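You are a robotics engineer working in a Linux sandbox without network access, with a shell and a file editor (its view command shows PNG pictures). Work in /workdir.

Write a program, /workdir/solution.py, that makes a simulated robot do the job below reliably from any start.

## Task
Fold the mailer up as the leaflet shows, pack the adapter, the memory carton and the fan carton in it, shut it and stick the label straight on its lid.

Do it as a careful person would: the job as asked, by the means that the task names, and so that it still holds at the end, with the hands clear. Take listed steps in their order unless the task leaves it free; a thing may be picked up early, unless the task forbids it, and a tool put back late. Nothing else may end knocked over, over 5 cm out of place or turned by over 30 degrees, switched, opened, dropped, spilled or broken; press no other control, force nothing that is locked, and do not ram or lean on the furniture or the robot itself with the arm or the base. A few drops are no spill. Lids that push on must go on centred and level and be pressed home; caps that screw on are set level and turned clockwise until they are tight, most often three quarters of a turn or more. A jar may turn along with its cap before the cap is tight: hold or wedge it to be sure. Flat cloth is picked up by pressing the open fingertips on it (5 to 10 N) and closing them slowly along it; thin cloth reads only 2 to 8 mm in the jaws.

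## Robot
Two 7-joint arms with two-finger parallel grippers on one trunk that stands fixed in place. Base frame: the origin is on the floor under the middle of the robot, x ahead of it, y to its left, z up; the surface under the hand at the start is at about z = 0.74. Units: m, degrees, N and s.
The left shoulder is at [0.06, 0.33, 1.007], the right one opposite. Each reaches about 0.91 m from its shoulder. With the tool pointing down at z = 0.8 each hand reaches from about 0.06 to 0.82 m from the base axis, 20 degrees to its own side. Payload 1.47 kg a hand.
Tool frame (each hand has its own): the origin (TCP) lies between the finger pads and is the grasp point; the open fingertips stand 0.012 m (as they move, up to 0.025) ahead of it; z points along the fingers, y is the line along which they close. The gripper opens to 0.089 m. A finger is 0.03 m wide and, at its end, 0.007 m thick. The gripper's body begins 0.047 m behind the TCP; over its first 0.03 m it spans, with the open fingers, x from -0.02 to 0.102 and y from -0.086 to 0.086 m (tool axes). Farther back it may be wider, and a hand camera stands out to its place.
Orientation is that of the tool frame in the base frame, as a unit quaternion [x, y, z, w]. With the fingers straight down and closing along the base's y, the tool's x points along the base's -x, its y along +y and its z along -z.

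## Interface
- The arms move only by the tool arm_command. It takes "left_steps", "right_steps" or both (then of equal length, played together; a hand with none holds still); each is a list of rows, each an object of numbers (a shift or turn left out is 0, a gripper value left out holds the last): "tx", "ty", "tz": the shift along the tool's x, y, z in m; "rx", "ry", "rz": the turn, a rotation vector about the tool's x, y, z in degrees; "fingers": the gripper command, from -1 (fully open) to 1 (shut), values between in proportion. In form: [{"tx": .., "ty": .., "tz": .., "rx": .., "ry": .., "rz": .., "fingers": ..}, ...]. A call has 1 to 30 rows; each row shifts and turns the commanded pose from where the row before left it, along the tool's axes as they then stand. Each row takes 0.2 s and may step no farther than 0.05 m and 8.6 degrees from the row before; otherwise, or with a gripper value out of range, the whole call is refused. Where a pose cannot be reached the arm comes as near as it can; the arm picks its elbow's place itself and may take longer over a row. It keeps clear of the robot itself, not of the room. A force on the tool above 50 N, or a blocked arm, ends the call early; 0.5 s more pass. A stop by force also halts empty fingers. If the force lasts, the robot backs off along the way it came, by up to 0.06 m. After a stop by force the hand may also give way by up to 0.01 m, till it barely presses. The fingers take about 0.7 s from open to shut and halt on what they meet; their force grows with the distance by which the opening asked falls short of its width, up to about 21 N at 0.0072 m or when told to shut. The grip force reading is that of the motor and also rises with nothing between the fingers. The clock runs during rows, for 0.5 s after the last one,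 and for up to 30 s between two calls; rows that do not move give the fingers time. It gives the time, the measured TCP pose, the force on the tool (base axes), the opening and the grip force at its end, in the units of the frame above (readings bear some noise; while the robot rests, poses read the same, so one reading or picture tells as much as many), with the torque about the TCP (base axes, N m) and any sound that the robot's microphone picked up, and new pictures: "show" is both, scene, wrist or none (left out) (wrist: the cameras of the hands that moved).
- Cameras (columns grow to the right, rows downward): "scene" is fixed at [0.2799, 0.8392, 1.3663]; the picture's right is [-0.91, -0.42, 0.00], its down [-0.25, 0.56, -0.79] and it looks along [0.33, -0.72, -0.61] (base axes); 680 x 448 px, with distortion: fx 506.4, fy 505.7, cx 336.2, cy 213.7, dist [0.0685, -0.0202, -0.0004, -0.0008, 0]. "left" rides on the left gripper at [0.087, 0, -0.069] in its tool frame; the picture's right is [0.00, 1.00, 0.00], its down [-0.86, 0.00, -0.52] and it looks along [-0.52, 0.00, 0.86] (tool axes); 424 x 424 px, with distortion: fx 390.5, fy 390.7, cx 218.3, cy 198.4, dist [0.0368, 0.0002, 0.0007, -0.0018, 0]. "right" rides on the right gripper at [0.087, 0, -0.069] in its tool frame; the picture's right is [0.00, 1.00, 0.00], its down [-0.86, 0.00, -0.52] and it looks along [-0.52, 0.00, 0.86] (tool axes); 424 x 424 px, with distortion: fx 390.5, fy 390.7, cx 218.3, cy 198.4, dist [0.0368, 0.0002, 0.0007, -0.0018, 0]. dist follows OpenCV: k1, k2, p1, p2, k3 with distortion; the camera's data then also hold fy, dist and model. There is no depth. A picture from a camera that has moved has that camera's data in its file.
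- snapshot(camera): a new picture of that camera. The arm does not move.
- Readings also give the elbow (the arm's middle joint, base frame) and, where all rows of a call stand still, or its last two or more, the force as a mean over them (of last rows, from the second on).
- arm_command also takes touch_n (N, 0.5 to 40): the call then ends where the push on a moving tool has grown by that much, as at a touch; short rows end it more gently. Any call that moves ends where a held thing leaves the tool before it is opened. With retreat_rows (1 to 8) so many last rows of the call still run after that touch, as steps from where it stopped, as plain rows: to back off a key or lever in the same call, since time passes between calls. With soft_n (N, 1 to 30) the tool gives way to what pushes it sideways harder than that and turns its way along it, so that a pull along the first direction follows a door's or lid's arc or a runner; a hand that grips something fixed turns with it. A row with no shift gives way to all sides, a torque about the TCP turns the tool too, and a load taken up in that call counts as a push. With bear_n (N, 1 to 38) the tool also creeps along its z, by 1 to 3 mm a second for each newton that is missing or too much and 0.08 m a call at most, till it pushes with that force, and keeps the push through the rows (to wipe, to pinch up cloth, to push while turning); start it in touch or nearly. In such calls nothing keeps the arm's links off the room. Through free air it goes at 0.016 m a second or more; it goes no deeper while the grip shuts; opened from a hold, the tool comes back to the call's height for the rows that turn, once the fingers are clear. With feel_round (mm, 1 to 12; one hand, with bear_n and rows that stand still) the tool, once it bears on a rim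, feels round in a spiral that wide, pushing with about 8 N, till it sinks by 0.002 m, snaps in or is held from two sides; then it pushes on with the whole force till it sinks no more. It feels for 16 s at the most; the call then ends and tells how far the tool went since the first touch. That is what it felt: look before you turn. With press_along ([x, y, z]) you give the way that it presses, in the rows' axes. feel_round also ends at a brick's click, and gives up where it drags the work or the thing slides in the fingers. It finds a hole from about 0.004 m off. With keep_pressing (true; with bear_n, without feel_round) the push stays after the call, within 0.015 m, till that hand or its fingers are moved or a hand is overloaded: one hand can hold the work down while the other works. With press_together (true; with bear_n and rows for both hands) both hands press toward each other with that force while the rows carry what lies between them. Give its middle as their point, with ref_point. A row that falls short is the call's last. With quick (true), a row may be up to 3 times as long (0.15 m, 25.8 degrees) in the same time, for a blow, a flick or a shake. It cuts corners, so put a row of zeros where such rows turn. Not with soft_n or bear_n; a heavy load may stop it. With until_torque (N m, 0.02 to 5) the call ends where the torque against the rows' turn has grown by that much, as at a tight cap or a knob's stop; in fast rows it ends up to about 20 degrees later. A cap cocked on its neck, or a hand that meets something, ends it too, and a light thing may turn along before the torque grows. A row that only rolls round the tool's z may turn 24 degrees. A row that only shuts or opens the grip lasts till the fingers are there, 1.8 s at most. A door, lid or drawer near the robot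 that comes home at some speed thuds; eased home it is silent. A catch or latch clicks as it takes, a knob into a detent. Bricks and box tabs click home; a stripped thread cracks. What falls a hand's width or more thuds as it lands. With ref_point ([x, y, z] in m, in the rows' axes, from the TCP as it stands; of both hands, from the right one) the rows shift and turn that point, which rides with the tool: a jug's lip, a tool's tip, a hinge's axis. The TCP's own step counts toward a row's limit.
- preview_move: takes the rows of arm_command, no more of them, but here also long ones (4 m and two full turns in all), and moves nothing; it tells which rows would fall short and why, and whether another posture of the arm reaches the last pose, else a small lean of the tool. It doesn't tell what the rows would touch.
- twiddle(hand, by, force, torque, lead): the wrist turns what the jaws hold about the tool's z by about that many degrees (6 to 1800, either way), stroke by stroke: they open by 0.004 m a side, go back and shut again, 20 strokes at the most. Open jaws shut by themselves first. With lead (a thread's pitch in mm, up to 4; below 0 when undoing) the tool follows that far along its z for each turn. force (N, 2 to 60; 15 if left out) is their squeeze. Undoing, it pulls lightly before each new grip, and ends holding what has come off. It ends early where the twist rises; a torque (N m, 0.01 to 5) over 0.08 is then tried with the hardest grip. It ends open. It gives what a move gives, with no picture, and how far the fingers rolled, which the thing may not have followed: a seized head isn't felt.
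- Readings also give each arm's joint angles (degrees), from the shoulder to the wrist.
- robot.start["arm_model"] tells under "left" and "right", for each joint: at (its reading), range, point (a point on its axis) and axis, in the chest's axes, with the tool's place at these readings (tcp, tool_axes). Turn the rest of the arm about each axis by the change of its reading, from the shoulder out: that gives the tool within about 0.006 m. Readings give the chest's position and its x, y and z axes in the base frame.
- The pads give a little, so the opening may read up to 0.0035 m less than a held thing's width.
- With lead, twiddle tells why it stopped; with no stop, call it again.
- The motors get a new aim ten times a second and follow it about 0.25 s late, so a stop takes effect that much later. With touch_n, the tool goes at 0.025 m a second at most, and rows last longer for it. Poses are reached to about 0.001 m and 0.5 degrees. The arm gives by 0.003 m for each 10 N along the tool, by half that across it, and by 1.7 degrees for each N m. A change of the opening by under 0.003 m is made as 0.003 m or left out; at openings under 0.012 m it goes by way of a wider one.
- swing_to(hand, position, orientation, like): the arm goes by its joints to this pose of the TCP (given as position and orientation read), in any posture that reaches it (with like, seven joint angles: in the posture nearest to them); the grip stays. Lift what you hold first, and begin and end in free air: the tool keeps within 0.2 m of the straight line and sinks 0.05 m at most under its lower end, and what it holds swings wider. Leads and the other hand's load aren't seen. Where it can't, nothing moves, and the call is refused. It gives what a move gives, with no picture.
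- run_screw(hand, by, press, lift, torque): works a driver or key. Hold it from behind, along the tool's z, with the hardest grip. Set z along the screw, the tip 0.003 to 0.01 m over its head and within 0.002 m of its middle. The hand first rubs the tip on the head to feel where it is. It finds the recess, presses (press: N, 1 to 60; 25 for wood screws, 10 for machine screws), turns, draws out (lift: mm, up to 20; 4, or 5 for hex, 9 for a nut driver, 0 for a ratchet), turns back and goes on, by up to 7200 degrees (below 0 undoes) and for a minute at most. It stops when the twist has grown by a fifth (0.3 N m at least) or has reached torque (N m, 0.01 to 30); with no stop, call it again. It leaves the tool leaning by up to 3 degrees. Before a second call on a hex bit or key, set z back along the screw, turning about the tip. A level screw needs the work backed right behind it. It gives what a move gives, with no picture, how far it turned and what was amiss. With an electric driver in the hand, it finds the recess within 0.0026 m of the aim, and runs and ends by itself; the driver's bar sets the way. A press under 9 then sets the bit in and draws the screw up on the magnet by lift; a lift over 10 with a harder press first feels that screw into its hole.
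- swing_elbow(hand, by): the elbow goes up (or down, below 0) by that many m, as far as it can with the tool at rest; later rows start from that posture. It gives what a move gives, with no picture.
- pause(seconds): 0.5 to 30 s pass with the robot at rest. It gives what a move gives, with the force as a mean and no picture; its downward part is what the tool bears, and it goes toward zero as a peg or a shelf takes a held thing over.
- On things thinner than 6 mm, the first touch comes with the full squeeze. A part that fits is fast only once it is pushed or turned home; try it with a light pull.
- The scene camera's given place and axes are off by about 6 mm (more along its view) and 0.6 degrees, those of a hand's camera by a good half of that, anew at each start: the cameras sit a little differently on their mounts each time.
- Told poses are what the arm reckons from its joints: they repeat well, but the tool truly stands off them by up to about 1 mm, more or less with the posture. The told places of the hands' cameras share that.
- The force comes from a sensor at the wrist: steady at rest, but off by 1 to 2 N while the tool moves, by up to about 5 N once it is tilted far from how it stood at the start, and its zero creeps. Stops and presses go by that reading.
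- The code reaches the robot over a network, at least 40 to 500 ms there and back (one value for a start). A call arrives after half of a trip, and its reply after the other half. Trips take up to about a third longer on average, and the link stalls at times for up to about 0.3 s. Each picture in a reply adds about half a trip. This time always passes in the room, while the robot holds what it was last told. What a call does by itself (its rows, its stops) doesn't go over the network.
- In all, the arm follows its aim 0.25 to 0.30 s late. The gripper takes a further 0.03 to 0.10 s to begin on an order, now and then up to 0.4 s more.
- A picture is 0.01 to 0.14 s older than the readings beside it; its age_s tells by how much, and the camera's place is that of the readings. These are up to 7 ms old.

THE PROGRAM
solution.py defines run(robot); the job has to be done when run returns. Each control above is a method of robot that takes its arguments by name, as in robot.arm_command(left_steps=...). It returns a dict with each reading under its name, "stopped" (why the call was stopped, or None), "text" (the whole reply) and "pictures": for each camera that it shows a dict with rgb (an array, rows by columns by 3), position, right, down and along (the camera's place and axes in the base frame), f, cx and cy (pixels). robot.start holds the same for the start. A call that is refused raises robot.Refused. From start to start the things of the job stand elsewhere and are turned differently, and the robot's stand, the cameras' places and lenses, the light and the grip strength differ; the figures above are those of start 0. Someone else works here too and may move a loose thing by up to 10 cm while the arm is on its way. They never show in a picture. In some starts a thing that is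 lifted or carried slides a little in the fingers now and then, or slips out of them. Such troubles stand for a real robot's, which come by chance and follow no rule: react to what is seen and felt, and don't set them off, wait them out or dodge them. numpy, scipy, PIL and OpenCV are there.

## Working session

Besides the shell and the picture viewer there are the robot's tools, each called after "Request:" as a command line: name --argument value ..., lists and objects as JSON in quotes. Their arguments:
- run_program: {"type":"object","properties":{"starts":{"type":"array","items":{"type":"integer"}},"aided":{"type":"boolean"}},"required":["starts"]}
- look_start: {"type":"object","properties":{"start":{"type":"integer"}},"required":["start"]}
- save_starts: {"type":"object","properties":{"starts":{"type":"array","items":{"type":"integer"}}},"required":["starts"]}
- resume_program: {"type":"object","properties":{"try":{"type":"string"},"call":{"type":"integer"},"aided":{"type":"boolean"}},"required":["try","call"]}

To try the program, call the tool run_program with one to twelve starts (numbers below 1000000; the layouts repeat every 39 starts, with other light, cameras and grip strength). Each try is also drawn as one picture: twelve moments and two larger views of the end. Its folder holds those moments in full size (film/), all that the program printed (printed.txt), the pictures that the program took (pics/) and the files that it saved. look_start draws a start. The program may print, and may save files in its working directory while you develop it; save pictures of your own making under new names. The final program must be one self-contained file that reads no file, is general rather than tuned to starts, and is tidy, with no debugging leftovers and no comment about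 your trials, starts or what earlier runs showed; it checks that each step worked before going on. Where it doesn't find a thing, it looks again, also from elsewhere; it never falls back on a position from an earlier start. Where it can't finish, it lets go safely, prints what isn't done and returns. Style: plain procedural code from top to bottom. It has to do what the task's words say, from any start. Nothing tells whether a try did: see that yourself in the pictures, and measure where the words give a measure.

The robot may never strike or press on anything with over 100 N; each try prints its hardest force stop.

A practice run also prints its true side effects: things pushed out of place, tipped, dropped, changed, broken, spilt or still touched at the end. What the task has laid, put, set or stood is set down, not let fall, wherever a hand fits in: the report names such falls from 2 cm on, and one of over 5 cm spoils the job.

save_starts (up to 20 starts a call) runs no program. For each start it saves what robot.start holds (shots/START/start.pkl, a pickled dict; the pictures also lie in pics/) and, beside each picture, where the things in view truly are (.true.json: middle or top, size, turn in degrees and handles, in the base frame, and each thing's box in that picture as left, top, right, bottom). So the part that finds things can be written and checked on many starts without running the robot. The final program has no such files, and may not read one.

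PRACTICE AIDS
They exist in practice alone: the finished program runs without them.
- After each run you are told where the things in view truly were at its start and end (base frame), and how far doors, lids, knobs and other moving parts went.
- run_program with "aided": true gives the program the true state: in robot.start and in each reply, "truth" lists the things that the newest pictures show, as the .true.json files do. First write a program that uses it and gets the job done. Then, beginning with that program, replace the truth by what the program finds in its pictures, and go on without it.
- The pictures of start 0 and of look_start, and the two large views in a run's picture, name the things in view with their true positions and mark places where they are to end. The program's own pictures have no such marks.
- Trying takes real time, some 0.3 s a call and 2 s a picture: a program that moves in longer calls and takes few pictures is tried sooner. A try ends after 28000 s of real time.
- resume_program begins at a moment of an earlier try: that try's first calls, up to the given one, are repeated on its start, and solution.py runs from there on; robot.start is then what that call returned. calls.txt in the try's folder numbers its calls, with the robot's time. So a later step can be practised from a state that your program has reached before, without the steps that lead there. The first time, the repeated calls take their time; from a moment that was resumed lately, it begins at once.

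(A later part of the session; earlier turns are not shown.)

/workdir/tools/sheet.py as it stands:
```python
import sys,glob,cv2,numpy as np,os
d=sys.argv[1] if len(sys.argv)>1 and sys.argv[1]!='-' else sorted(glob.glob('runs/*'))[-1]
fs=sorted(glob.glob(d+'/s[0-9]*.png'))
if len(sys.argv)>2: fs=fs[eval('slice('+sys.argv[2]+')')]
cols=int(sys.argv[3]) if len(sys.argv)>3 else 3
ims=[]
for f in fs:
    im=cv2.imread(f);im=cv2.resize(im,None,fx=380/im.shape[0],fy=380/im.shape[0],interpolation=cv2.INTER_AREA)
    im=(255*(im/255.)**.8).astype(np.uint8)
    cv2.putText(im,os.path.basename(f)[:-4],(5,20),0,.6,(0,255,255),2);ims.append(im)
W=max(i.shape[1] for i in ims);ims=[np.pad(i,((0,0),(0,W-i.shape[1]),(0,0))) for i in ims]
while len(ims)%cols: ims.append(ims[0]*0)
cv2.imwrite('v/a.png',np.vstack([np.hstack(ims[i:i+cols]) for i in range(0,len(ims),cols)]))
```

Request:
run_program --starts '[117,119,122,123,125,126,127,128]'

```text
start 117: the program ran to its end; ended at 1232 s after 719 calls; force stops 2, the hardest at 57 N; side effects: rig dc lead a was pushed out of place; rig usb lead a was pushed out of place; picture: runs/099_start117/film.png
truly, at the start (base frame, m): mailer middle [0.518, 0.094, 0.741], turned -49.0 degrees; adapter middle [0.559, 0.488, 0.758], turned 87.0 degrees; mailer inside top [0.521, 0.097, 0.743], turned -49.0 degrees; memory carton middle [0.635, 0.484, 0.754], turned 87.0 degrees; fan carton middle [0.716, 0.48, 0.755], turned 87.0 degrees; label middle [0.659, -0.167, 0.815], turned -99.0 degrees; mailer front wall middle [0.45, 0.035, 0.741], turned to 0.0 degrees (shut 90.0, open 0.0); mailer right front ear middle [0.527, -0.052, 0.741], turned to -0.0 degrees (shut 90.0, open 0.0); mailer right outer wall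 middle [0.6, 0.0, 0.741], turned to -0.0 degrees (shut 90.0, open 0.0); mailer left front ear middle [0.375, 0.123, 0.741], turned to -0.0 degrees (shut 90.0, open 0.0); mailer right wall top middle [0.623, -0.026, 0.741], turned to 0.0 degrees (shut 90.0, open 0.0); mailer right inner wall middle [0.646, -0.052, 0.741], turned to 0.0 degrees (shut 90.0, open 0.0); mailer left outer wall middle [0.436, 0.189, 0.741], turned to -0.0 degrees (shut 90.0, open 0.0); mailer back wall middle [0.587, 0.154, 0.741], turned to -0.0 degrees (shut 90.0, open 0.0); mailer right back ear middle [0.662, 0.065, 0.741], turned to 0.0 degrees (shut 90.0, open 0.0); mailer left wall top middle [0.413, 0.215, 0.741], turned to 0.0 degrees (shut 90.0, open 0.0)
truly, at the end (base frame, m): label middle [0.516, 0.007, 0.804], turned -89.0 degrees; mailer right wall top middle [0.519, -0.065, 0.805], turned to 86.6 degrees (shut 90.0, open 0.0); mailer left wall top middle [0.512, 0.116, 0.804], turned to 93.1 degrees (shut 90.0, open 0.0); mailer right outer wall middle [0.519, -0.068, 0.773], turned to 89.6 degrees (shut 90.0, open 0.0); mailer right lid wing middle [0.519, -0.054, 0.779], turned to 95.7 degrees (shut 90.0, open 0.0); mailer right inner wall middle [0.519, -0.061, 0.774], turned to 92.7 degrees (shut 90.0, open 0.0); mailer left lid wing middle [0.514, 0.107, 0.779], turned to 91.0 degrees (shut 90.0, open 0.0); mailer left outer wall middle [0.512, 0.119, 0.773], turned to 89.6 degrees (shut 90.0, open 0.0); mailer lid middle [0.516, 0.026, 0.802], turned to 91.5 degrees (shut 90.0, open 0.0); label feeder middle [0.695, -0.172, 0.777], turned -99.0 degrees; mailer front wall middle [0.456, 0.023, 0.773], turned to 89.4 degrees (shut 90.0, open 0.0); mailer tuck flap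 middle [0.459, 0.024, 0.772], turned to 88.1 degrees (shut 90.0, open 0.0); green plug middle [0.604, -0.408, 0.744], turned 7.0 degrees; yellow plug middle [0.562, -0.435, 0.746], turned 14.0 degrees; mailer back wall middle [0.574, 0.028, 0.773], turned to 90.8 degrees (shut 90.0, open 0.0); black plug middle [0.651, -0.405, 0.745], turned 7.0 degrees
truly, parts that move: mailer front wall turns from 90 (shut) to 0 (open) degrees: 0 at the start, 0 to 125 on the way, 89.4 at the end; mailer right front ear turns from 90 (shut) to 0 (open) degrees: -0 at the start, -1.1 to 155.7 on the way, 89.5 at the end; mailer right outer wall turns from 90 (shut) to 0 (open) degrees: -0 at the start, -0 to 90.4 on the way, 89.6 at the end; mailer left front ear turns from 90 (shut) to 0 (open) degrees: -0 at the start, -1.5 to 158.4 on the way, 89.5 at the end; mailer right wall top turns from 90 (shut) to 0 (open) degrees: 0 at the start, -0.1 to 99.2 on the way, 86.6 at the end; mailer right inner wall turns from 90 (shut) to 0 (open) degrees: 0 at the start, 0 to 108.7 on the way, 92.7 at the end; mailer left outer wall turns from 90 (shut) to 0 (open) degrees: -0 at the start, -0 to 90.4 on the way, 89.6 at the end; mailer back wall turns from 90 (shut) to 0 (open) degrees: -0 at the start, -0 to 159.3 on the way, 90.8 at the end
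The mailer is folded, packed, shut and labelled.

start 119: the program ran to its end; ended at 438 s after 265 calls; force stops 0; side effects: none; picture: runs/099_start119/film.png
truly, at the start (base frame, m): mailer middle [0.5, -0.113, 0.741], turned -121.0 degrees; adapter middle [0.725, 0.214, 0.758], turned 1.0 degrees; mailer inside top [0.503, -0.115, 0.743], turned -121.0 degrees; memory carton middle [0.726, 0.138, 0.754], turned 1.0 degrees; fan carton middle [0.728, 0.057, 0.755], turned 1.0 degrees; label middle [0.513, -0.477, 0.815], turned -120.0 degrees; mailer right lid wing middle [0.6, -0.296, 0.741], turned to 0.0 degrees (shut 90.0, open 0.0); mailer right back ear middle [0.517, -0.258, 0.741], turned to 0.0 degrees (shut 90.0, open 0.0); mailer lid middle [0.654, -0.205, 0.741], turned to -0.0 degrees (shut 90.0, open 0.0); label feeder middle [0.545, -0.496, 0.777], turned -120.0 degrees; mailer back wall middle [0.578, -0.159, 0.741], turned to -0.0 degrees (shut 90.0, open 0.0); mailer tuck flap middle [0.727, -0.249, 0.741], turned to -0.0 degrees (shut 90.0, open 0.0); mailer right outer wall middle [0.436, -0.22, 0.741], turned to -0.0 degrees (shut 90.0, open 0.0); mailer right wall top middle [0.418, -0.25, 0.741], turned to 0.0 degrees (shut 90.0, open 0.0); mailer right inner wall middle [0.4, -0.279, 0.741], turned to 0.0 degrees (shut 90.0, open 0.0); mailer left lid wing middle [0.709, -0.115, 0.741], turned to 0.0 degrees (shut 90.0, open 0.0)
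truly, at the end (base frame, m): mailer middle [0.452, -0.115, 0.785], turned -83.0 degrees; adapter middle [0.725, 0.214, 0.758], turned 1.0 degrees; mailer inside top [0.456, -0.114, 0.783], turned -83.0 degrees; memory carton middle [0.726, 0.138, 0.754], turned 1.0 degrees; fan carton middle [0.728, 0.057, 0.755], turned 1.0 degrees; label middle [0.513, -0.477, 0.815], turned -120.0 degrees; mailer left front ear middle [0.409, -0.003, 0.855], turned to 0.0 degrees (shut 90.0, open 0.0); mailer right front ear middle [0.435, -0.234, 0.856], turned to -0.9 degrees (shut 90.0, open 0.0); mailer front wall middle [0.423, -0.118, 0.856], turned to 64.7 degrees (shut 90.0, open 0.0); mailer left inner wall middle [0.43, 0.078, 0.785], turned to -0.0 degrees (shut 90.0, open 0.0); mailer left wall top middle [0.434, 0.044, 0.785], turned to 0.0 degrees (shut 90.0, open 0.0); mailer left outer wall middle [0.438, 0.01, 0.785], turned to 0.0 degrees (shut 90.0, open 0.0); mailer right wall top middle [0.471, -0.273, 0.785], turned to 0.0 degrees (shut 90.0, open 0.0); mailer right outer wall middle [0.467, -0.239, 0.785], turned to 0.1 degrees (shut 90.0, open 0.0); mailer right inner wall middle [0.475, -0.308, 0.785], turned to -0.0 degrees (shut 90.0, open 0.0)
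truly, parts that move: mailer right lid wing turns from 90 (shut) to 0 (open) degrees: 0 at the start, 0 to 0.2 on the way, 0.1 at the end; mailer right back ear turns from 90 (shut) to 0 (open) degrees: 0 at the start, 0 to 0.3 on the way, 0.3 at the end; mailer lid turns from 90 (shut) to 0 (open) degrees: -0 at the start, -1.3 to 0.5 on the way, 0.5 at the end; mailer back wall turns from 90 (shut) to 0 (open) degrees: -0 at the start, -0 to 90.5 on the way, 45.7 at the end; mailer tuck flap turns from 90 (shut) to 0 (open) degrees: -0 at the start, -0 to -0 on the way, -0 at the end; mailer right outer wall turns from 90 (shut) to 0 (open) degrees: -0 at the start, -0 to 0.5 on the way, 0.1 at the end; mailer right wall top turns from 90 (shut) to 0 (open) degrees: 0 at the start, 0 to 0 on the way, 0 at the end; mailer right inner wall turns from 90 (shut) to 0 (open) degrees: 0 at the start, 0 to 0 on the way, -0 at the end
Stopped: the mailer was not found. Not done: crease the front and back walls; stand the back wall up; fold the left side; fold the right side; pack the first item; pack the second item; pack the third item; bend the lid's left side; bend the lid's right side; shut the lid; lay the label on the lid; press the label down straight.

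start 122: the program ran to its end; ended at 1040 s after 647 calls; force stops 0; side effects: none; picture: runs/099_start122/film.png
truly, at the start (base frame, m): mailer middle [0.549, 0.051, 0.741], turned -118.0 degrees; adapter middle [0.714, 0.374, 0.758], turned -82.0 degrees; mailer inside top [0.553, 0.049, 0.743], turned -118.0 degrees; memory carton middle [0.638, 0.364, 0.754], turned -82.0 degrees; fan carton middle [0.558, 0.353, 0.755], turned -82.0 degrees; label middle [0.666, -0.316, 0.815], turned -84.0 degrees; mailer right inner wall middle [0.458, -0.121, 0.741], turned to 0.0 degrees (shut 90.0, open 0.0); mailer right wall top middle [0.474, -0.09, 0.741], turned to 0.0 degrees (shut 90.0, open 0.0); mailer right outer wall middle [0.491, -0.059, 0.741], turned to -0.0 degrees (shut 90.0, open 0.0); mailer right front ear middle [0.416, -0.01, 0.741], turned to -0.0 degrees (shut 90.0, open 0.0); mailer right back ear middle [0.574, -0.094, 0.741], turned to 0.0 degrees (shut 90.0, open 0.0); mailer right lid wing middle [0.659, -0.127, 0.741], turned to 0.0 degrees (shut 90.0, open 0.0); mailer front wall middle [0.47, 0.093, 0.741], turned to 0.0 degrees (shut 90.0, open 0.0); mailer back wall middle [0.63, 0.008, 0.741], turned to -0.0 degrees (shut 90.0, open 0.0); mailer lid middle [0.708, -0.033, 0.741], turned to -0.0 degrees (shut 90.0, open 0.0); label feeder middle [0.703, -0.312, 0.777], turned -84.0 degrees
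truly, at the end (base frame, m): label middle [0.519, 0.006, 0.804], turned -88.0 degrees; mailer right wall top middle [0.524, -0.065, 0.804], turned to 90.5 degrees (shut 90.0, open 0.0); mailer left wall top middle [0.518, 0.116, 0.804], turned to 90.8 degrees (shut 90.0, open 0.0); mailer right outer wall middle [0.524, -0.068, 0.773], turned to 89.6 degrees (shut 90.0, open 0.0); mailer right lid wing middle [0.525, -0.055, 0.779], turned to 94.1 degrees (shut 90.0, open 0.0); mailer right inner wall middle [0.524, -0.061, 0.773], turned to 88.8 degrees (shut 90.0, open 0.0); mailer left lid wing middle [0.52, 0.107, 0.779], turned to 90.8 degrees (shut 90.0, open 0.0); mailer left outer wall middle [0.518, 0.119, 0.773], turned to 89.6 degrees (shut 90.0, open 0.0); mailer lid middle [0.522, 0.025, 0.802], turned to 91.5 degrees (shut 90.0, open 0.0); label feeder middle [0.703, -0.312, 0.777], turned -84.0 degrees; mailer front wall middle [0.462, 0.024, 0.773], turned to 89.4 degrees (shut 90.0, open 0.0); mailer tuck flap middle [0.465, 0.024, 0.772], turned to 88.1 degrees (shut 90.0, open 0.0); mailer back wall middle [0.58, 0.027, 0.773], turned to 90.8 degrees (shut 90.0, open 0.0); grey work tray middle [0.632, 0.363, 0.744], turned -82.0 degrees; red plug middle [0.482, -0.535, 0.745], turned 0.0 degrees; yellow plug middle [0.529, -0.534, 0.746], turned 0.0 degrees
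truly, parts that move: mailer right inner wall turns from 90 (shut) to 0 (open) degrees: 0 at the start, 0 to 109.8 on the way, 88.8 at the end; mailer right wall top turns from 90 (shut) to 0 (open) degrees: 0 at the start, 0 to 99.4 on the way, 90.5 at the end; mailer right outer wall turns from 90 (shut) to 0 (open) degrees: -0 at the start, -0 to 90.4 on the way, 89.6 at the end; mailer right front ear turns from 90 (shut) to 0 (open) degrees: -0 at the start, -1.5 to 156.6 on the way, 89.5 at the end; mailer right back ear turns from 90 (shut) to 0 (open) degrees: 0 at the start, -51.2 to 159.3 on the way, 89.5 at the end; mailer right lid wing turns from 90 (shut) to 0 (open) degrees: 0 at the start, 0 to 163.9 on the way, 94.1 at the end; mailer front wall turns from 90 (shut) to 0 (open) degrees: 0 at the start, 0 to 125.2 on the way, 89.4 at the end; mailer back wall turns from 90 (shut) to 0 (open) degrees: -0 at the start, -0 to 155.3 on the way, 90.8 at the end
The mailer is folded, packed, shut and labelled.

start 123: the program ran to its end; ended at 1044 s after 625 calls; force stops 0; side effects: none; picture: runs/099_start123/film.png
truly, at the start (base frame, m): mailer middle [0.421, 0.153, 0.741], turned -80.0 degrees; adapter middle [0.408, 0.443, 0.758], turned 98.0 degrees; memory carton middle [0.483, 0.454, 0.754], turned 98.0 degrees; fan carton middle [0.564, 0.465, 0.755], turned 98.0 degrees; label middle [0.695, -0.173, 0.815], turned -103.0 degrees; mailer right inner wall middle [0.453, -0.038, 0.741], turned to 0.0 degrees (shut 90.0, open 0.0); mailer right wall top middle [0.448, -0.005, 0.741], turned to 0.0 degrees (shut 90.0, open 0.0); mailer right outer wall middle [0.442, 0.03, 0.741], turned to -0.0 degrees (shut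 90.0, open 0.0); mailer right back ear middle [0.528, 0.054, 0.741], turned to 0.0 degrees (shut 90.0, open 0.0); grey work tray middle [0.489, 0.454, 0.744], turned 98.0 degrees; mailer right front ear middle [0.352, 0.023, 0.741], turned to -0.0 degrees (shut 90.0, open 0.0); mailer left inner wall middle [0.388, 0.344, 0.741], turned to 0.0 degrees (shut 90.0, open 0.0); mailer right lid wing middle [0.616, 0.08, 0.741], turned to 0.0 degrees (shut 90.0, open 0.0); mailer left wall top middle [0.393, 0.31, 0.741], turned to 0.0 degrees (shut 90.0, open 0.0); mailer back wall middle [0.51, 0.168, 0.741], turned to -0.0 degrees (shut 90.0, open 0.0); mailer front wall middle [0.332, 0.138, 0.741], turned to -0.0 degrees (shut 90.0, open 0.0)
truly, at the end (base frame, m): label middle [0.514, 0.001, 0.804], turned -88.0 degrees; mailer right wall top middle [0.517, -0.07, 0.805], turned to 83.4 degrees (shut 90.0, open 0.0); mailer left wall top middle [0.509, 0.11, 0.805], turned to 86.9 degrees (shut 90.0, open 0.0); mailer right outer wall middle [0.517, -0.074, 0.773], turned to 89.6 degrees (shut 90.0, open 0.0); mailer right lid wing middle [0.518, -0.06, 0.779], turned to 93.8 degrees (shut 90.0, open 0.0); mailer right inner wall middle [0.517, -0.066, 0.774], turned to 95.9 degrees (shut 90.0, open 0.0); mailer left lid wing middle [0.511, 0.102, 0.779], turned to 90.8 degrees (shut 90.0, open 0.0); mailer left outer wall middle [0.509, 0.113, 0.773], turned to 89.6 degrees (shut 90.0, open 0.0); mailer lid middle [0.514, 0.02, 0.802], turned to 91.5 degrees (shut 90.0, open 0.0); blue plug middle [0.503, -0.432, 0.744], turned 10.0 degrees; mailer front wall middle [0.454, 0.017, 0.773], turned to 89.4 degrees (shut 90.0, open 0.0); red plug middle [0.549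, -0.423, 0.745], turned 10.0 degrees; mailer tuck flap middle [0.457, 0.017, 0.772], turned to 88.1 degrees (shut 90.0, open 0.0); label feeder middle [0.731, -0.182, 0.777], turned -103.0 degrees; yellow plug middle [0.595, -0.413, 0.746], turned 10.0 degrees; mailer back wall middle [0.572, 0.023, 0.773], turned to 90.8 degrees (shut 90.0, open 0.0)
truly, parts that move: mailer right inner wall turns from 90 (shut) to 0 (open) degrees: 0 at the start, 0 to 109.7 on the way, 95.9 at the end; mailer right wall top turns from 90 (shut) to 0 (open) degrees: 0 at the start, -0.1 to 99.6 on the way, 83.4 at the end; mailer right outer wall turns from 90 (shut) to 0 (open) degrees: -0 at the start, -0.3 to 90.4 on the way, 89.6 at the end; mailer right back ear turns from 90 (shut) to 0 (open) degrees: 0 at the start, -66.3 to 158.4 on the way, 89.5 at the end; mailer right front ear turns from 90 (shut) to 0 (open) degrees: -0 at the start, -1.4 to 156.3 on the way, 89.5 at the end; mailer left inner wall turns from 90 (shut) to 0 (open) degrees: 0 at the start, 0 to 109.7 on the way, 92.5 at the end; mailer right lid wing turns from 90 (shut) to 0 (open) degrees: 0 at the start, 0 to 163.8 on the way, 93.8 at the end; mailer left wall top turns from 90 (shut) to 0 (open) degrees: 0 at the start, 0 to 99.4 on the way, 86.9 at the end
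The mailer is folded, packed, shut and labelled.

start 125: the program ran to its end; ended at 1008 s after 623 calls; force stops 0; side effects: none; picture: runs/099_start125/film.png
truly, at the start (base frame, m): mailer middle [0.554, 0.133, 0.741], turned -71.0 degrees; adapter middle [0.607, 0.432, 0.758], turned -88.0 degrees; mailer inside top [0.558, 0.134, 0.743], turned -71.0 degrees; memory carton middle [0.531, 0.429, 0.754], turned -88.0 degrees; fan carton middle [0.45, 0.425, 0.755], turned -88.0 degrees; label middle [0.732, -0.088, 0.815], turned -85.0 degrees; mailer right front ear middle [0.507, -0.005, 0.741], turned to -0.0 degrees (shut 90.0, open 0.0); grey work tray middle [0.525, 0.428, 0.744], turned -88.0 degrees; mailer front wall middle [0.469, 0.105, 0.741], turned to 0.0 degrees (shut 90.0, open 0.0); mailer left inner wall middle [0.493, 0.317, 0.741], turned to 0.0 degrees (shut 90.0, open 0.0); mailer right outer wall middle [0.594, 0.015, 0.741], turned to -0.0 degrees (shut 90.0, open 0.0); mailer right wall top middle [0.605, -0.018, 0.741], turned to 0.0 degrees (shut 90.0, open 0.0); mailer left wall top middle [0.504, 0.285, 0.741], turned to 0.0 degrees (shut 90.0, open 0.0); mailer right inner wall middle [0.616, -0.051, 0.741], turned to 0.0 degrees (shut 90.0, open 0.0); mailer left outer wall middle [0.515, 0.252, 0.741], turned to -0.0 degrees (shut 90.0, open 0.0); mailer left front ear middle [0.433, 0.215, 0.741], turned to -0.0 degrees (shut 90.0, open 0.0)
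truly, at the end (base frame, m): label middle [0.535, 0.036, 0.804], turned -90.0 degrees; mailer right wall top middle [0.534, -0.034, 0.805], turned to 87.3 degrees (shut 90.0, open 0.0); mailer left wall top middle [0.533, 0.146, 0.804], turned to 93.2 degrees (shut 90.0, open 0.0); mailer right outer wall middle [0.534, -0.038, 0.773], turned to 89.6 degrees (shut 90.0, open 0.0); mailer right lid wing middle [0.535, -0.025, 0.779], turned to 93.8 degrees (shut 90.0, open 0.0); mailer right inner wall middle [0.534, -0.031, 0.774], turned to 92.0 degrees (shut 90.0, open 0.0); mailer left lid wing middle [0.534, 0.138, 0.779], turned to 90.8 degrees (shut 90.0, open 0.0); mailer left outer wall middle [0.533, 0.149, 0.773], turned to 89.6 degrees (shut 90.0, open 0.0); mailer lid middle [0.534, 0.056, 0.802], turned to 91.5 degrees (shut 90.0, open 0.0); mailer front wall middle [0.474, 0.056, 0.773], turned to 89.4 degrees (shut 90.0, open 0.0); mailer tuck flap middle [0.478, 0.056, 0.772], turned to 88.1 degrees (shut 90.0, open 0.0); grey work tray middle [0.525, 0.428, 0.744], turned -88.0 degrees; mailer back wall middle [0.592, 0.056, 0.773], turned to 90.8 degrees (shut 90.0, open 0.0); blue plug middle [0.571, -0.441, 0.744], turned 12.0 degrees; label feeder middle [0.769, -0.085, 0.777], turned -85.0 degrees; red plug middle [0.617, -0.431, 0.745], turned 12.0 degrees
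truly, parts that move: mailer right front ear turns from 90 (shut) to 0 (open) degrees: -0 at the start, -1.5 to 153.6 on the way, 89.5 at the end; mailer front wall turns from 90 (shut) to 0 (open) degrees: 0 at the start, 0 to 124.9 on the way, 89.4 at the end; mailer left inner wall turns from 90 (shut) to 0 (open) degrees: 0 at the start, 0 to 108.8 on the way, 86.2 at the end; mailer right outer wall turns from 90 (shut) to 0 (open) degrees: -0 at the start, -0.3 to 90.4 on the way, 89.6 at the end; mailer right wall top turns from 90 (shut) to 0 (open) degrees: 0 at the start, -0.1 to 99.4 on the way, 87.3 at the end; mailer left wall top turns from 90 (shut) to 0 (open) degrees: 0 at the start, 0 to 99.3 on the way, 93.2 at the end; mailer right inner wall turns from 90 (shut) to 0 (open) degrees: 0 at the start, 0 to 109.5 on the way, 92 at the end; mailer left outer wall turns from 90 (shut) to 0 (open) degrees: -0 at the start, -0.1 to 90.4 on the way, 89.6 at the end
The mailer is folded, packed, shut and labelled.

start 126: the program ran to its end; ended at 1071 s after 665 calls; force stops 0; side effects: none; picture: runs/099_start126/film.png
truly, at the start (base frame, m): mailer middle [0.559, 0.122, 0.741], turned -82.0 degrees; adapter middle [0.472, 0.404, 0.758], turned 93.0 degrees; mailer inside top [0.563, 0.123, 0.743], turned -82.0 degrees; memory carton middle [0.548, 0.408, 0.754], turned 93.0 degrees; fan carton middle [0.629, 0.411, 0.755], turned 93.0 degrees; label middle [0.691, -0.186, 0.815], turned -126.0 degrees; mailer right front ear middle [0.488, -0.006, 0.741], turned to -0.0 degrees (shut 90.0, open 0.0); mailer right outer wall middle [0.577, -0.002, 0.741], turned to -0.0 degrees (shut 90.0, open 0.0); mailer right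 wall top middle [0.582, -0.036, 0.741], turned to 0.0 degrees (shut 90.0, open 0.0); mailer right inner wall middle [0.587, -0.07, 0.741], turned to 0.0 degrees (shut 90.0, open 0.0); mailer front wall middle [0.47, 0.109, 0.741], turned to 0.0 degrees (shut 90.0, open 0.0); mailer left inner wall middle [0.532, 0.314, 0.741], turned to 0.0 degrees (shut 90.0, open 0.0); mailer left front ear middle [0.455, 0.224, 0.741], turned to -0.0 degrees (shut 90.0, open 0.0); mailer left wall top middle [0.537, 0.28, 0.741], turned to 0.0 degrees (shut 90.0, open 0.0); mailer right back ear middle [0.664, 0.02, 0.741], turned to 0.0 degrees (shut 90.0, open 0.0); mailer left outer wall middle [0.542, 0.246, 0.741], turned to -0.0 degrees (shut 90.0, open 0.0)
truly, at the end (base frame, m): label middle [0.518, 0.005, 0.804], turned -88.0 degrees; mailer right wall top middle [0.522, -0.066, 0.805], turned to 83.5 degrees (shut 90.0, open 0.0); mailer left wall top middle [0.514, 0.114, 0.804], turned to 91.3 degrees (shut 90.0, open 0.0); mailer right outer wall middle [0.522, -0.069, 0.773], turned to 89.6 degrees (shut 90.0, open 0.0); mailer right lid wing middle [0.522, -0.056, 0.779], turned to 95.0 degrees (shut 90.0, open 0.0); mailer right inner wall middle [0.522, -0.062, 0.774], turned to 95.8 degrees (shut 90.0, open 0.0); mailer left lid wing middle [0.515, 0.105, 0.779], turned to 91.6 degrees (shut 90.0, open 0.0); mailer left outer wall middle [0.513, 0.117, 0.773], turned to 89.6 degrees (shut 90.0, open 0.0); mailer lid middle [0.518, 0.024, 0.802], turned to 91.5 degrees (shut 90.0, open 0.0); label feeder middle [0.721, -0.207, 0.777], turned -126.0 degrees; mailer front wall middle [0.458, 0.021, 0.773], turned to 89.4 degrees (shut 90.0, open 0.0); mailer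 tuck flap middle [0.462, 0.021, 0.772], turned to 88.1 degrees (shut 90.0, open 0.0); mailer back wall middle [0.576, 0.027, 0.773], turned to 90.8 degrees (shut 90.0, open 0.0); grey work tray middle [0.554, 0.408, 0.744], turned 93.0 degrees; blue plug middle [0.479, -0.471, 0.744], turned 2.0 degrees; red plug middle [0.526, -0.47, 0.745], turned 2.0 degrees
truly, parts that move: mailer right front ear turns from 90 (shut) to 0 (open) degrees: -0 at the start, -1.5 to 157.8 on the way, 89.5 at the end; mailer right outer wall turns from 90 (shut) to 0 (open) degrees: -0 at the start, -0 to 90.4 on the way, 89.6 at the end; mailer right wall top turns from 90 (shut) to 0 (open) degrees: 0 at the start, -0.1 to 99.6 on the way, 83.5 at the end; mailer right inner wall turns from 90 (shut) to 0 (open) degrees: 0 at the start, 0 to 109.6 on the way, 95.8 at the end; mailer front wall turns from 90 (shut) to 0 (open) degrees: 0 at the start, 0 to 125.3 on the way, 89.4 at the end; mailer left inner wall turns from 90 (shut) to 0 (open) degrees: 0 at the start, 0 to 109.5 on the way, 88.1 at the end; mailer left front ear turns from 90 (shut) to 0 (open) degrees: -0 at the start, -1.5 to 155.1 on the way, 89.5 at the end; mailer left wall top turns from 90 (shut) to 0 (open) degrees: 0 at the start, 0 to 99.5 on the way, 91.3 at the end
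The mailer is folded, packed, shut and labelled.

start 127: the program ran to its end; ended at 1063 s after 649 calls; force stops 0; side effects: none; picture: runs/099_start127/film.png
truly, at the start (base frame, m): mailer middle [0.546, -0.138, 0.741], turned -115.0 degrees; adapter middle [0.531, 0.211, 0.758], turned 90.0 degrees; mailer inside top [0.55, -0.14, 0.743], turned -115.0 degrees; memory carton middle [0.607, 0.21, 0.754], turned 90.0 degrees; fan carton middle [0.688, 0.21, 0.755], turned 90.0 degrees; label middle [0.613, -0.419, 0.815], turned -115.0 degrees; mailer right front ear middle [0.416, -0.206, 0.741], turned to -0.0 degrees (shut 90.0, open 0.0); mailer right outer wall middle [0.494, -0.252, 0.741], turned to -0.0 degrees (shut 90.0, open 0.0); mailer front wall middle [0.464, -0.1, 0.741], turned to 0.0 degrees (shut 90.0, open 0.0); mailer right wall top middle [0.479, -0.283, 0.741], turned to 0.0 degrees (shut 90.0, open 0.0); mailer right inner wall middle [0.465, -0.315, 0.741], turned to 0.0 degrees (shut 90.0, open 0.0); mailer right back ear middle [0.578, -0.281, 0.741], turned to 0.0 degrees (shut 90.0, open 0.0); mailer back wall middle [0.628, -0.176, 0.741], turned to -0.0 degrees (shut 90.0, open 0.0); grey work tray middle [0.613, 0.21, 0.744], turned 90.0 degrees; mailer left front ear middle [0.514, 0.005, 0.741], turned to -0.0 degrees (shut 90.0, open 0.0); mailer left outer wall middle [0.599, -0.025, 0.741], turned to -0.0 degrees (shut 90.0, open 0.0)
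truly, at the end (base frame, m): label middle [0.513, -0.021, 0.804], turned -88.0 degrees; mailer right wall top middle [0.516, -0.09, 0.805], turned to 86.8 degrees (shut 90.0, open 0.0); mailer left wall top middle [0.508, 0.091, 0.805], turned to 89.6 degrees (shut 90.0, open 0.0); mailer right outer wall middle [0.516, -0.093, 0.773], turned to 89.6 degrees (shut 90.0, open 0.0); mailer right lid wing middle [0.516, -0.079, 0.779], turned to 95.0 degrees (shut 90.0, open 0.0); mailer right inner wall middle [0.515, -0.086, 0.774], turned to 92.6 degrees (shut 90.0, open 0.0); mailer left outer wall middle [0.508, 0.094, 0.773], turned to 89.6 degrees (shut 90.0, open 0.0); mailer left lid wing middle [0.509, 0.08, 0.779], turned to 95.3 degrees (shut 90.0, open 0.0); mailer lid middle [0.512, 0.001, 0.802], turned to 91.5 degrees (shut 90.0, open 0.0); grey work tray middle [0.613, 0.21, 0.744], turned 90.0 degrees; mailer front wall middle [0.452, -0.002, 0.773], turned to 89.4 degrees (shut 90.0, open 0.0); mailer tuck flap middle [0.456, -0.002, 0.772], turned to 88.1 degrees (shut 90.0, open 0.0); label feeder middle [0.646, -0.435, 0.777], turned -115.0 degrees; mailer back wall middle [0.57, 0.003, 0.773], turned to 90.8 degrees (shut 90.0, open 0.0)
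truly, parts that move: mailer right front ear turns from 90 (shut) to 0 (open) degrees: -0 at the start, -2.8 to 155.8 on the way, 89.5 at the end; mailer right outer wall turns from 90 (shut) to 0 (open) degrees: -0 at the start, -0.8 to 90.4 on the way, 89.6 at the end; mailer front wall turns from 90 (shut) to 0 (open) degrees: 0 at the start, 0 to 125 on the way, 89.4 at the end; mailer right wall top turns from 90 (shut) to 0 (open) degrees: 0 at the start, 0 to 99.5 on the way, 86.8 at the end; mailer right inner wall turns from 90 (shut) to 0 (open) degrees: 0 at the start, 0 to 109.9 on the way, 92.6 at the end; mailer right back ear turns from 90 (shut) to 0 (open) degrees: 0 at the start, -66 to 157.8 on the way, 89.5 at the end; mailer back wall turns from 90 (shut) to 0 (open) degrees: -0 at the start, -0 to 159.4 on the way, 90.8 at the end; mailer left front ear turns from 90 (shut) to 0 (open) degrees: -0 at the start, -1.5 to 155.6 on the way, 89.5 at the end
The mailer is folded, packed, shut and labelled.

start 128: the program ran to its end; ended at 1167 s after 661 calls; force stops 0; side effects: none; picture: runs/099_start128/film.png
truly, at the start (base frame, m): mailer middle [0.48, 0.011, 0.741], turned -96.0 degrees; adapter middle [0.737, 0.413, 0.758], turned -10.0 degrees; mailer inside top [0.484, 0.01, 0.743], turned -96.0 degrees; memory carton middle [0.724, 0.338, 0.754], turned -10.0 degrees; fan carton middle [0.71, 0.258, 0.755], turned -10.0 degrees; label middle [0.677, -0.213, 0.815], turned -123.0 degrees; mailer right outer wall middle [0.468, -0.114, 0.741], turned to -0.0 degrees (shut 90.0, open 0.0); mailer right wall top middle [0.464, -0.148, 0.741], turned to 0.0 degrees (shut 90.0, open 0.0); mailer right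 front ear middle [0.38, -0.096, 0.741], turned to -0.0 degrees (shut 90.0, open 0.0); mailer right inner wall middle [0.461, -0.182, 0.741], turned to 0.0 degrees (shut 90.0, open 0.0); mailer right back ear middle [0.557, -0.114, 0.741], turned to 0.0 degrees (shut 90.0, open 0.0); mailer front wall middle [0.39, 0.02, 0.741], turned to -0.0 degrees (shut 90.0, open 0.0); mailer back wall middle [0.57, 0.002, 0.741], turned to -0.0 degrees (shut 90.0, open 0.0); mailer left inner wall middle [0.5, 0.204, 0.741], turned to 0.0 degrees (shut 90.0, open 0.0); mailer right lid wing middle [0.649, -0.112, 0.741], turned to 0.0 degrees (shut 90.0, open 0.0); mailer left wall top middle [0.496, 0.17, 0.741], turned to 0.0 degrees (shut 90.0, open 0.0)
truly, at the end (base frame, m): label middle [0.512, 0.009, 0.804], turned -90.0 degrees; mailer right wall top middle [0.515, -0.064, 0.805], turned to 85.7 degrees (shut 90.0, open 0.0); mailer left wall top middle [0.513, 0.117, 0.805], turned to 89.8 degrees (shut 90.0, open 0.0); mailer right outer wall middle [0.515, -0.067, 0.773], turned to 89.6 degrees (shut 90.0, open 0.0); mailer right lid wing middle [0.516, -0.053, 0.779], turned to 95.8 degrees (shut 90.0, open 0.0); mailer right inner wall middle [0.515, -0.06, 0.774], turned to 93.6 degrees (shut 90.0, open 0.0); mailer left lid wing middle [0.514, 0.108, 0.779], turned to 92.0 degrees (shut 90.0, open 0.0); mailer left outer wall middle [0.513, 0.12, 0.773], turned to 89.6 degrees (shut 90.0, open 0.0); mailer lid middle [0.515, 0.027, 0.802], turned to 91.5 degrees (shut 90.0, open 0.0); label feeder middle [0.708, -0.233, 0.777], turned -123.0 degrees; mailer front wall middle [0.455, 0.026, 0.773], turned to 89.4 degrees (shut 90.0, open 0.0); mailer tuck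 flap middle [0.458, 0.026, 0.772], turned to 88.1 degrees (shut 90.0, open 0.0); mailer back wall middle [0.572, 0.027, 0.773], turned to 90.8 degrees (shut 90.0, open 0.0); grey work tray middle [0.723, 0.332, 0.744], turned -10.0 degrees; red plug middle [0.488, -0.525, 0.745], turned -1.0 degrees; blue plug middle [0.441, -0.525, 0.744], turned -1.0 degrees
truly, parts that move: mailer right outer wall turns from 90 (shut) to 0 (open) degrees: -0 at the start, -0 to 90.4 on the way, 89.6 at the end; mailer right wall top turns from 90 (shut) to 0 (open) degrees: 0 at the start, -0.1 to 99.2 on the way, 85.7 at the end; mailer right front ear turns from 90 (shut) to 0 (open) degrees: -0 at the start, -1.5 to 157.7 on the way, 89.5 at the end; mailer right inner wall turns from 90 (shut) to 0 (open) degrees: 0 at the start, 0 to 100.8 on the way, 93.6 at the end; mailer right back ear turns from 90 (shut) to 0 (open) degrees: 0 at the start, -71.1 to 157 on the way, 89.5 at the end; mailer front wall turns from 90 (shut) to 0 (open) degrees: -0 at the start, -0 to 125.1 on the way, 89.4 at the end; mailer back wall turns from 90 (shut) to 0 (open) degrees: -0 at the start, -0 to 160.3 on the way, 90.8 at the end; mailer left inner wall turns from 90 (shut) to 0 (open) degrees: 0 at the start, 0 to 108.8 on the way, 89.5 at the end
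The mailer is folded, packed, shut and labelled.
```

```bash
cd /workdir; ./lg 14 099 'TROUBLE|STOP|GAVE|SHORT|refused|thud|peeled|label 1|enter'
```

```text
--- 099_start117
enter 1 cost 7.2 [-17 -28 19 131 -142 -48 63]
TROUBLE c273 the mailer has moved fold_side confirm 0.2/-0.2/97 0.0/-0.0/0
 STOP c280 stopped in row 5 (left hand): the force on the tool passed its limit at 57 N (the readings are from after the stop) (hand on the other arm); the commanded pose is now the measured one
refused 281
 STOP c282 stopped in row 4 (right hand): the force on the tool passed its limit at 57 N (the readings are from after the stop) (hand on the other arm); the commanded pose is now the measured one
TROUBLE c282 a hand met something locate look enter go path
refused 286
TROUBLE c452 a thing slipped out of the fingers pack_next bring path 0.6/-0.2/98
peeled [-0.2 0 -0.3] 0.4
c717 label 1.00 [18 0 66] 179 err [0 0 0] 0.0
--- 099_start119
enter -1 cost 6.8 [59 -50 -19 154 -37 41 -32]
 SHORT ["left hand out of reach, approached as far as the arm can: row 2 (row 2: the arm can't take that pose from this posture; short by 0.032 m and 0.0 degrees)"] [array([-26., 4., 56., 154., -39., -3., -26])]
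TROUBLE c162 an arm fell short of its aim crease_walls withdraw go path 0.8/-0.1/94 0.6/0.3/97 0.3/-0.0/96
TROUBLE c218 the fingers missed the card crease_walls pinch 1.4/0.6/88 0.7/0.1/87
TROUBLE c243 the mailer was not found locate
TROUBLE c262 the mailer was not found locate
GAVE UP
--- 099_start122
enter 1 cost 7.4 [-30 -19 29 122 40 79 78]
peeled [0.2 -0.2 -0.1] 0.4
c645 label 1.00 [20 -2 66] -180 err [0 0 0] 0.0
--- 099_start123
enter 1 cost 7.0 [57 -53 -30 154 -34 39 -51]
enter 1 cost 7.8 [-18 -22 28 126 42 72 89]
peeled [-0.2 0.7 -0.4] 0.5
c623 label 1.00 [19 0 66] 180 err [0 0 0] 0.0
--- 099_start125
enter 1 cost 7.0 [60 -40 -34 147 -28 31 -59]
peeled [0.3 0.3 -0.6] 0.3
c621 label 1.00 [18 1 66] 180 err [0 0 0] 0.0
--- 099_start126
enter 1 cost 7.2 [55 -50 -32 152 -33 37 -55]
enter 1 cost 8.0 [19 -13 3 121 32 62 101]
TROUBLE c398 a thing slipped out of the fingers pack_next bring path 0.3/-0.3/98
peeled [-0.3 -0.4 -0.4] 0.5
c663 label 1.00 [19 0 66] 179 err [0 0 0] 0.0
--- 099_start127
refused 99
enter -1 cost 7.1 [66 -52 -34 152 -44 41 -40]
enter -1 cost 7.2 [-23 -17 29 121 40 75 83]
peeled [-0.3 0 -0.8] 0.4
c647 label 1.00 [20 1 66] 180 err [0 0 0] 0.0
--- 099_start128
enter 1 cost 7.3 [69 -72 -39 154 -55 58 -38]
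enter 1 cost 6.1 [14 -16 2 124 32 66 95]
TROUBLE c399 the fingers did not get round the fan carton pack_next bring 0.2/-0.3/97
peeled [-0.1 -0.8 -0.8] 0.3
c659 label 1.00 [19 -1 66] 179 err [0 0 0] 0.0
```

```bash
cd /workdir && ./lg 100 099_start117 | head -36; ./lg 60 099_start119; sed -n '262,290p' runs/099_start117/calls.txt | tr '\n' ';'
```

```text
--- 099_start117
c44 box [518 94] -49.0 sh0.97 edge 353 7 8.7
== survey c46
c98 box [518 94] -49.0 sh0.97 
c121 box [422 57] -67.3 sh0.97 
c143 box [416 69] -84.0 sh0.98 
enter 1 cost 7.2 [-17 -28 19 131 -142 -48 63]
c173 box [485 69] -88.7 sh0.93 BW=37/ FW=65/ 
== crease_walls c173 0.6/0.1/97 0.6/-0.0/95 0.4/-0.1/97
c209 box [484 70] -88.2 sh0.95 BW=94/ FW=58/ LBE=-31/ RBE=-30/ 
== overbend_back c209 0.8/0.1/92
 c250 l [-87 -20 72] F [0 0 1] w0.0 click, click
c264 box [486 69] -89.2 sh0.98 L=-1/ LOW=90/ LWT=96/ 
== fold_side c264 0.5/0.3/96 0.2/0.3/99 w9.1
TROUBLE c273 the mailer has moved fold_side confirm 0.2/-0.2/97 0.0/-0.0/0
 # 1 trouble 
 STOP c280 stopped in row 5 (left hand): the force on the tool passed its limit at 57 N (the readings are from after the stop) (hand on the other arm); the commanded pose is now the measured one
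refused 281
 STOP c282 stopped in row 4 (right hand): the force on the tool passed its limit at 57 N (the readings are from after the stop) (hand on the other arm); the commanded pose is now the measured one
TROUBLE c282 a hand met something locate look enter go path
 # 2 trouble 
refused 286
c296 box [497 -252] -92.1 sh0.97 BW=90/ FW=90/ 
 c333 r [88 -20 72] F [0 0 1] w0.0 click, click
c349 box [500 21] -89.1 sh0.97 L=2/ ROW=90/ RWT=90/ 
== fold_side c349 0.2/-0.1/98 1.2/-0.4/97 w9.5
c384 box [501 21] -89.3 sh0.95 
c391 adapter 0.95 [-49 -1 29] 89 err [0 0 0] 0.0
== pack_next c391 0.5/-0.3/98
c426 box [501 22] -89.3 sh0.98 
c433 memory carton 1.00 [-6 0 21] 90 err [0 0 0] 0.0
== pack_next c433 0.6/-0.4/96
TROUBLE c452 a thing slipped out of the fingers pack_next bring path 0.6/-0.2/98
 # 3 trouble 
c467 box [500 21] -89.3 sh0.99 BW=90/ FW=90/ 
c474 fan carton 0.57 [48 -58 35] -169 err [0 0 0] 0.0
--- 099_start119
c44 box [500 -112] -120.9 sh0.96 edge 389 -10 8.8
== survey c46
c98 box [500 -112] -120.9 sh0.97 
c120 box [420 -113] -102.4 sh0.96 
c142 box [423 -125] -90.1 sh0.97 
enter -1 cost 6.8 [59 -50 -19 154 -37 41 -32]
 c160 l [-44 -71 33] e [1 -1 4] F [2 -1 13] w3.2 
 SHORT ["left hand out of reach, approached as far as the arm can: row 2 (row 2: the arm can't take that pose from this posture; short by 0.032 m and 0.0 degrees)"] [array([-26., 4., 56., 154., -39., -3., -26])]
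TROUBLE c162 an arm fell short of its aim crease_walls withdraw go path 0.8/-0.1/94 0.6/0.3/97 0.3/-0.0/96
 # 1 trouble 
c177 box [495 -5] -90.9 sh0.92 BW=36/ FW=66/ 
c185 box [495 -5] -90.9 sh0.91 
c208 box [433 -116] -84.0 sh0.91 
TROUBLE c218 the fingers missed the card crease_walls pinch 1.4/0.6/88 0.7/0.1/87
 # 2 trouble 
c235 box [507 -72] -101.2 sh0.27 BW=-16/ FW=-52/ 
c243 box [520 -82] -99.0 sh0.28 BW=-22/ FW=-77/ 
TROUBLE c243 the mailer was not found locate
 # 3 trouble 
c254 box [512 -71] -102.1 sh0.27 BW=-17/ FW=-61/ 
c262 box [482 -110] -83.3 sh0.67 BW=-12/ FW=82/ 
TROUBLE c262 the mailer was not found locate
 # 4 trouble 
GAVE UP
262 469.4 s arm_command;263 470.4 s arm_command;264 470.6 s snapshot;265 474.7 s swing_to;266 476.6 s arm_command;267 476.8 s snapshot;268 478.4 s arm_command;269 479.7 s arm_command;270 480.6 s arm_command;271 481.9 s arm_command;272 488.4 s arm_command;273 488.6 s snapshot;274 488.9 s snapshot;275 489.2 s snapshot;276 489.4 s snapshot;277 490.9 s arm_command;278 492.1 s arm_command;279 493.4 s arm_command;280 494.9 s arm_command;281 496.7 s arm_command;282 496.9 s snapshot;283 497.2 s snapshot;284 497.4 s snapshot;285 500.1 s arm_command;286 504.0 s swing_to;287 506.3 s arm_command;288 507.2 s arm_command;289 508.1 s arm_command;290 508.3 s snapshot;
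```

```bash
cd /workdir && python3 tools/sheet.py runs/099_start117 0,3,1 1
```

```text
(no output)
```

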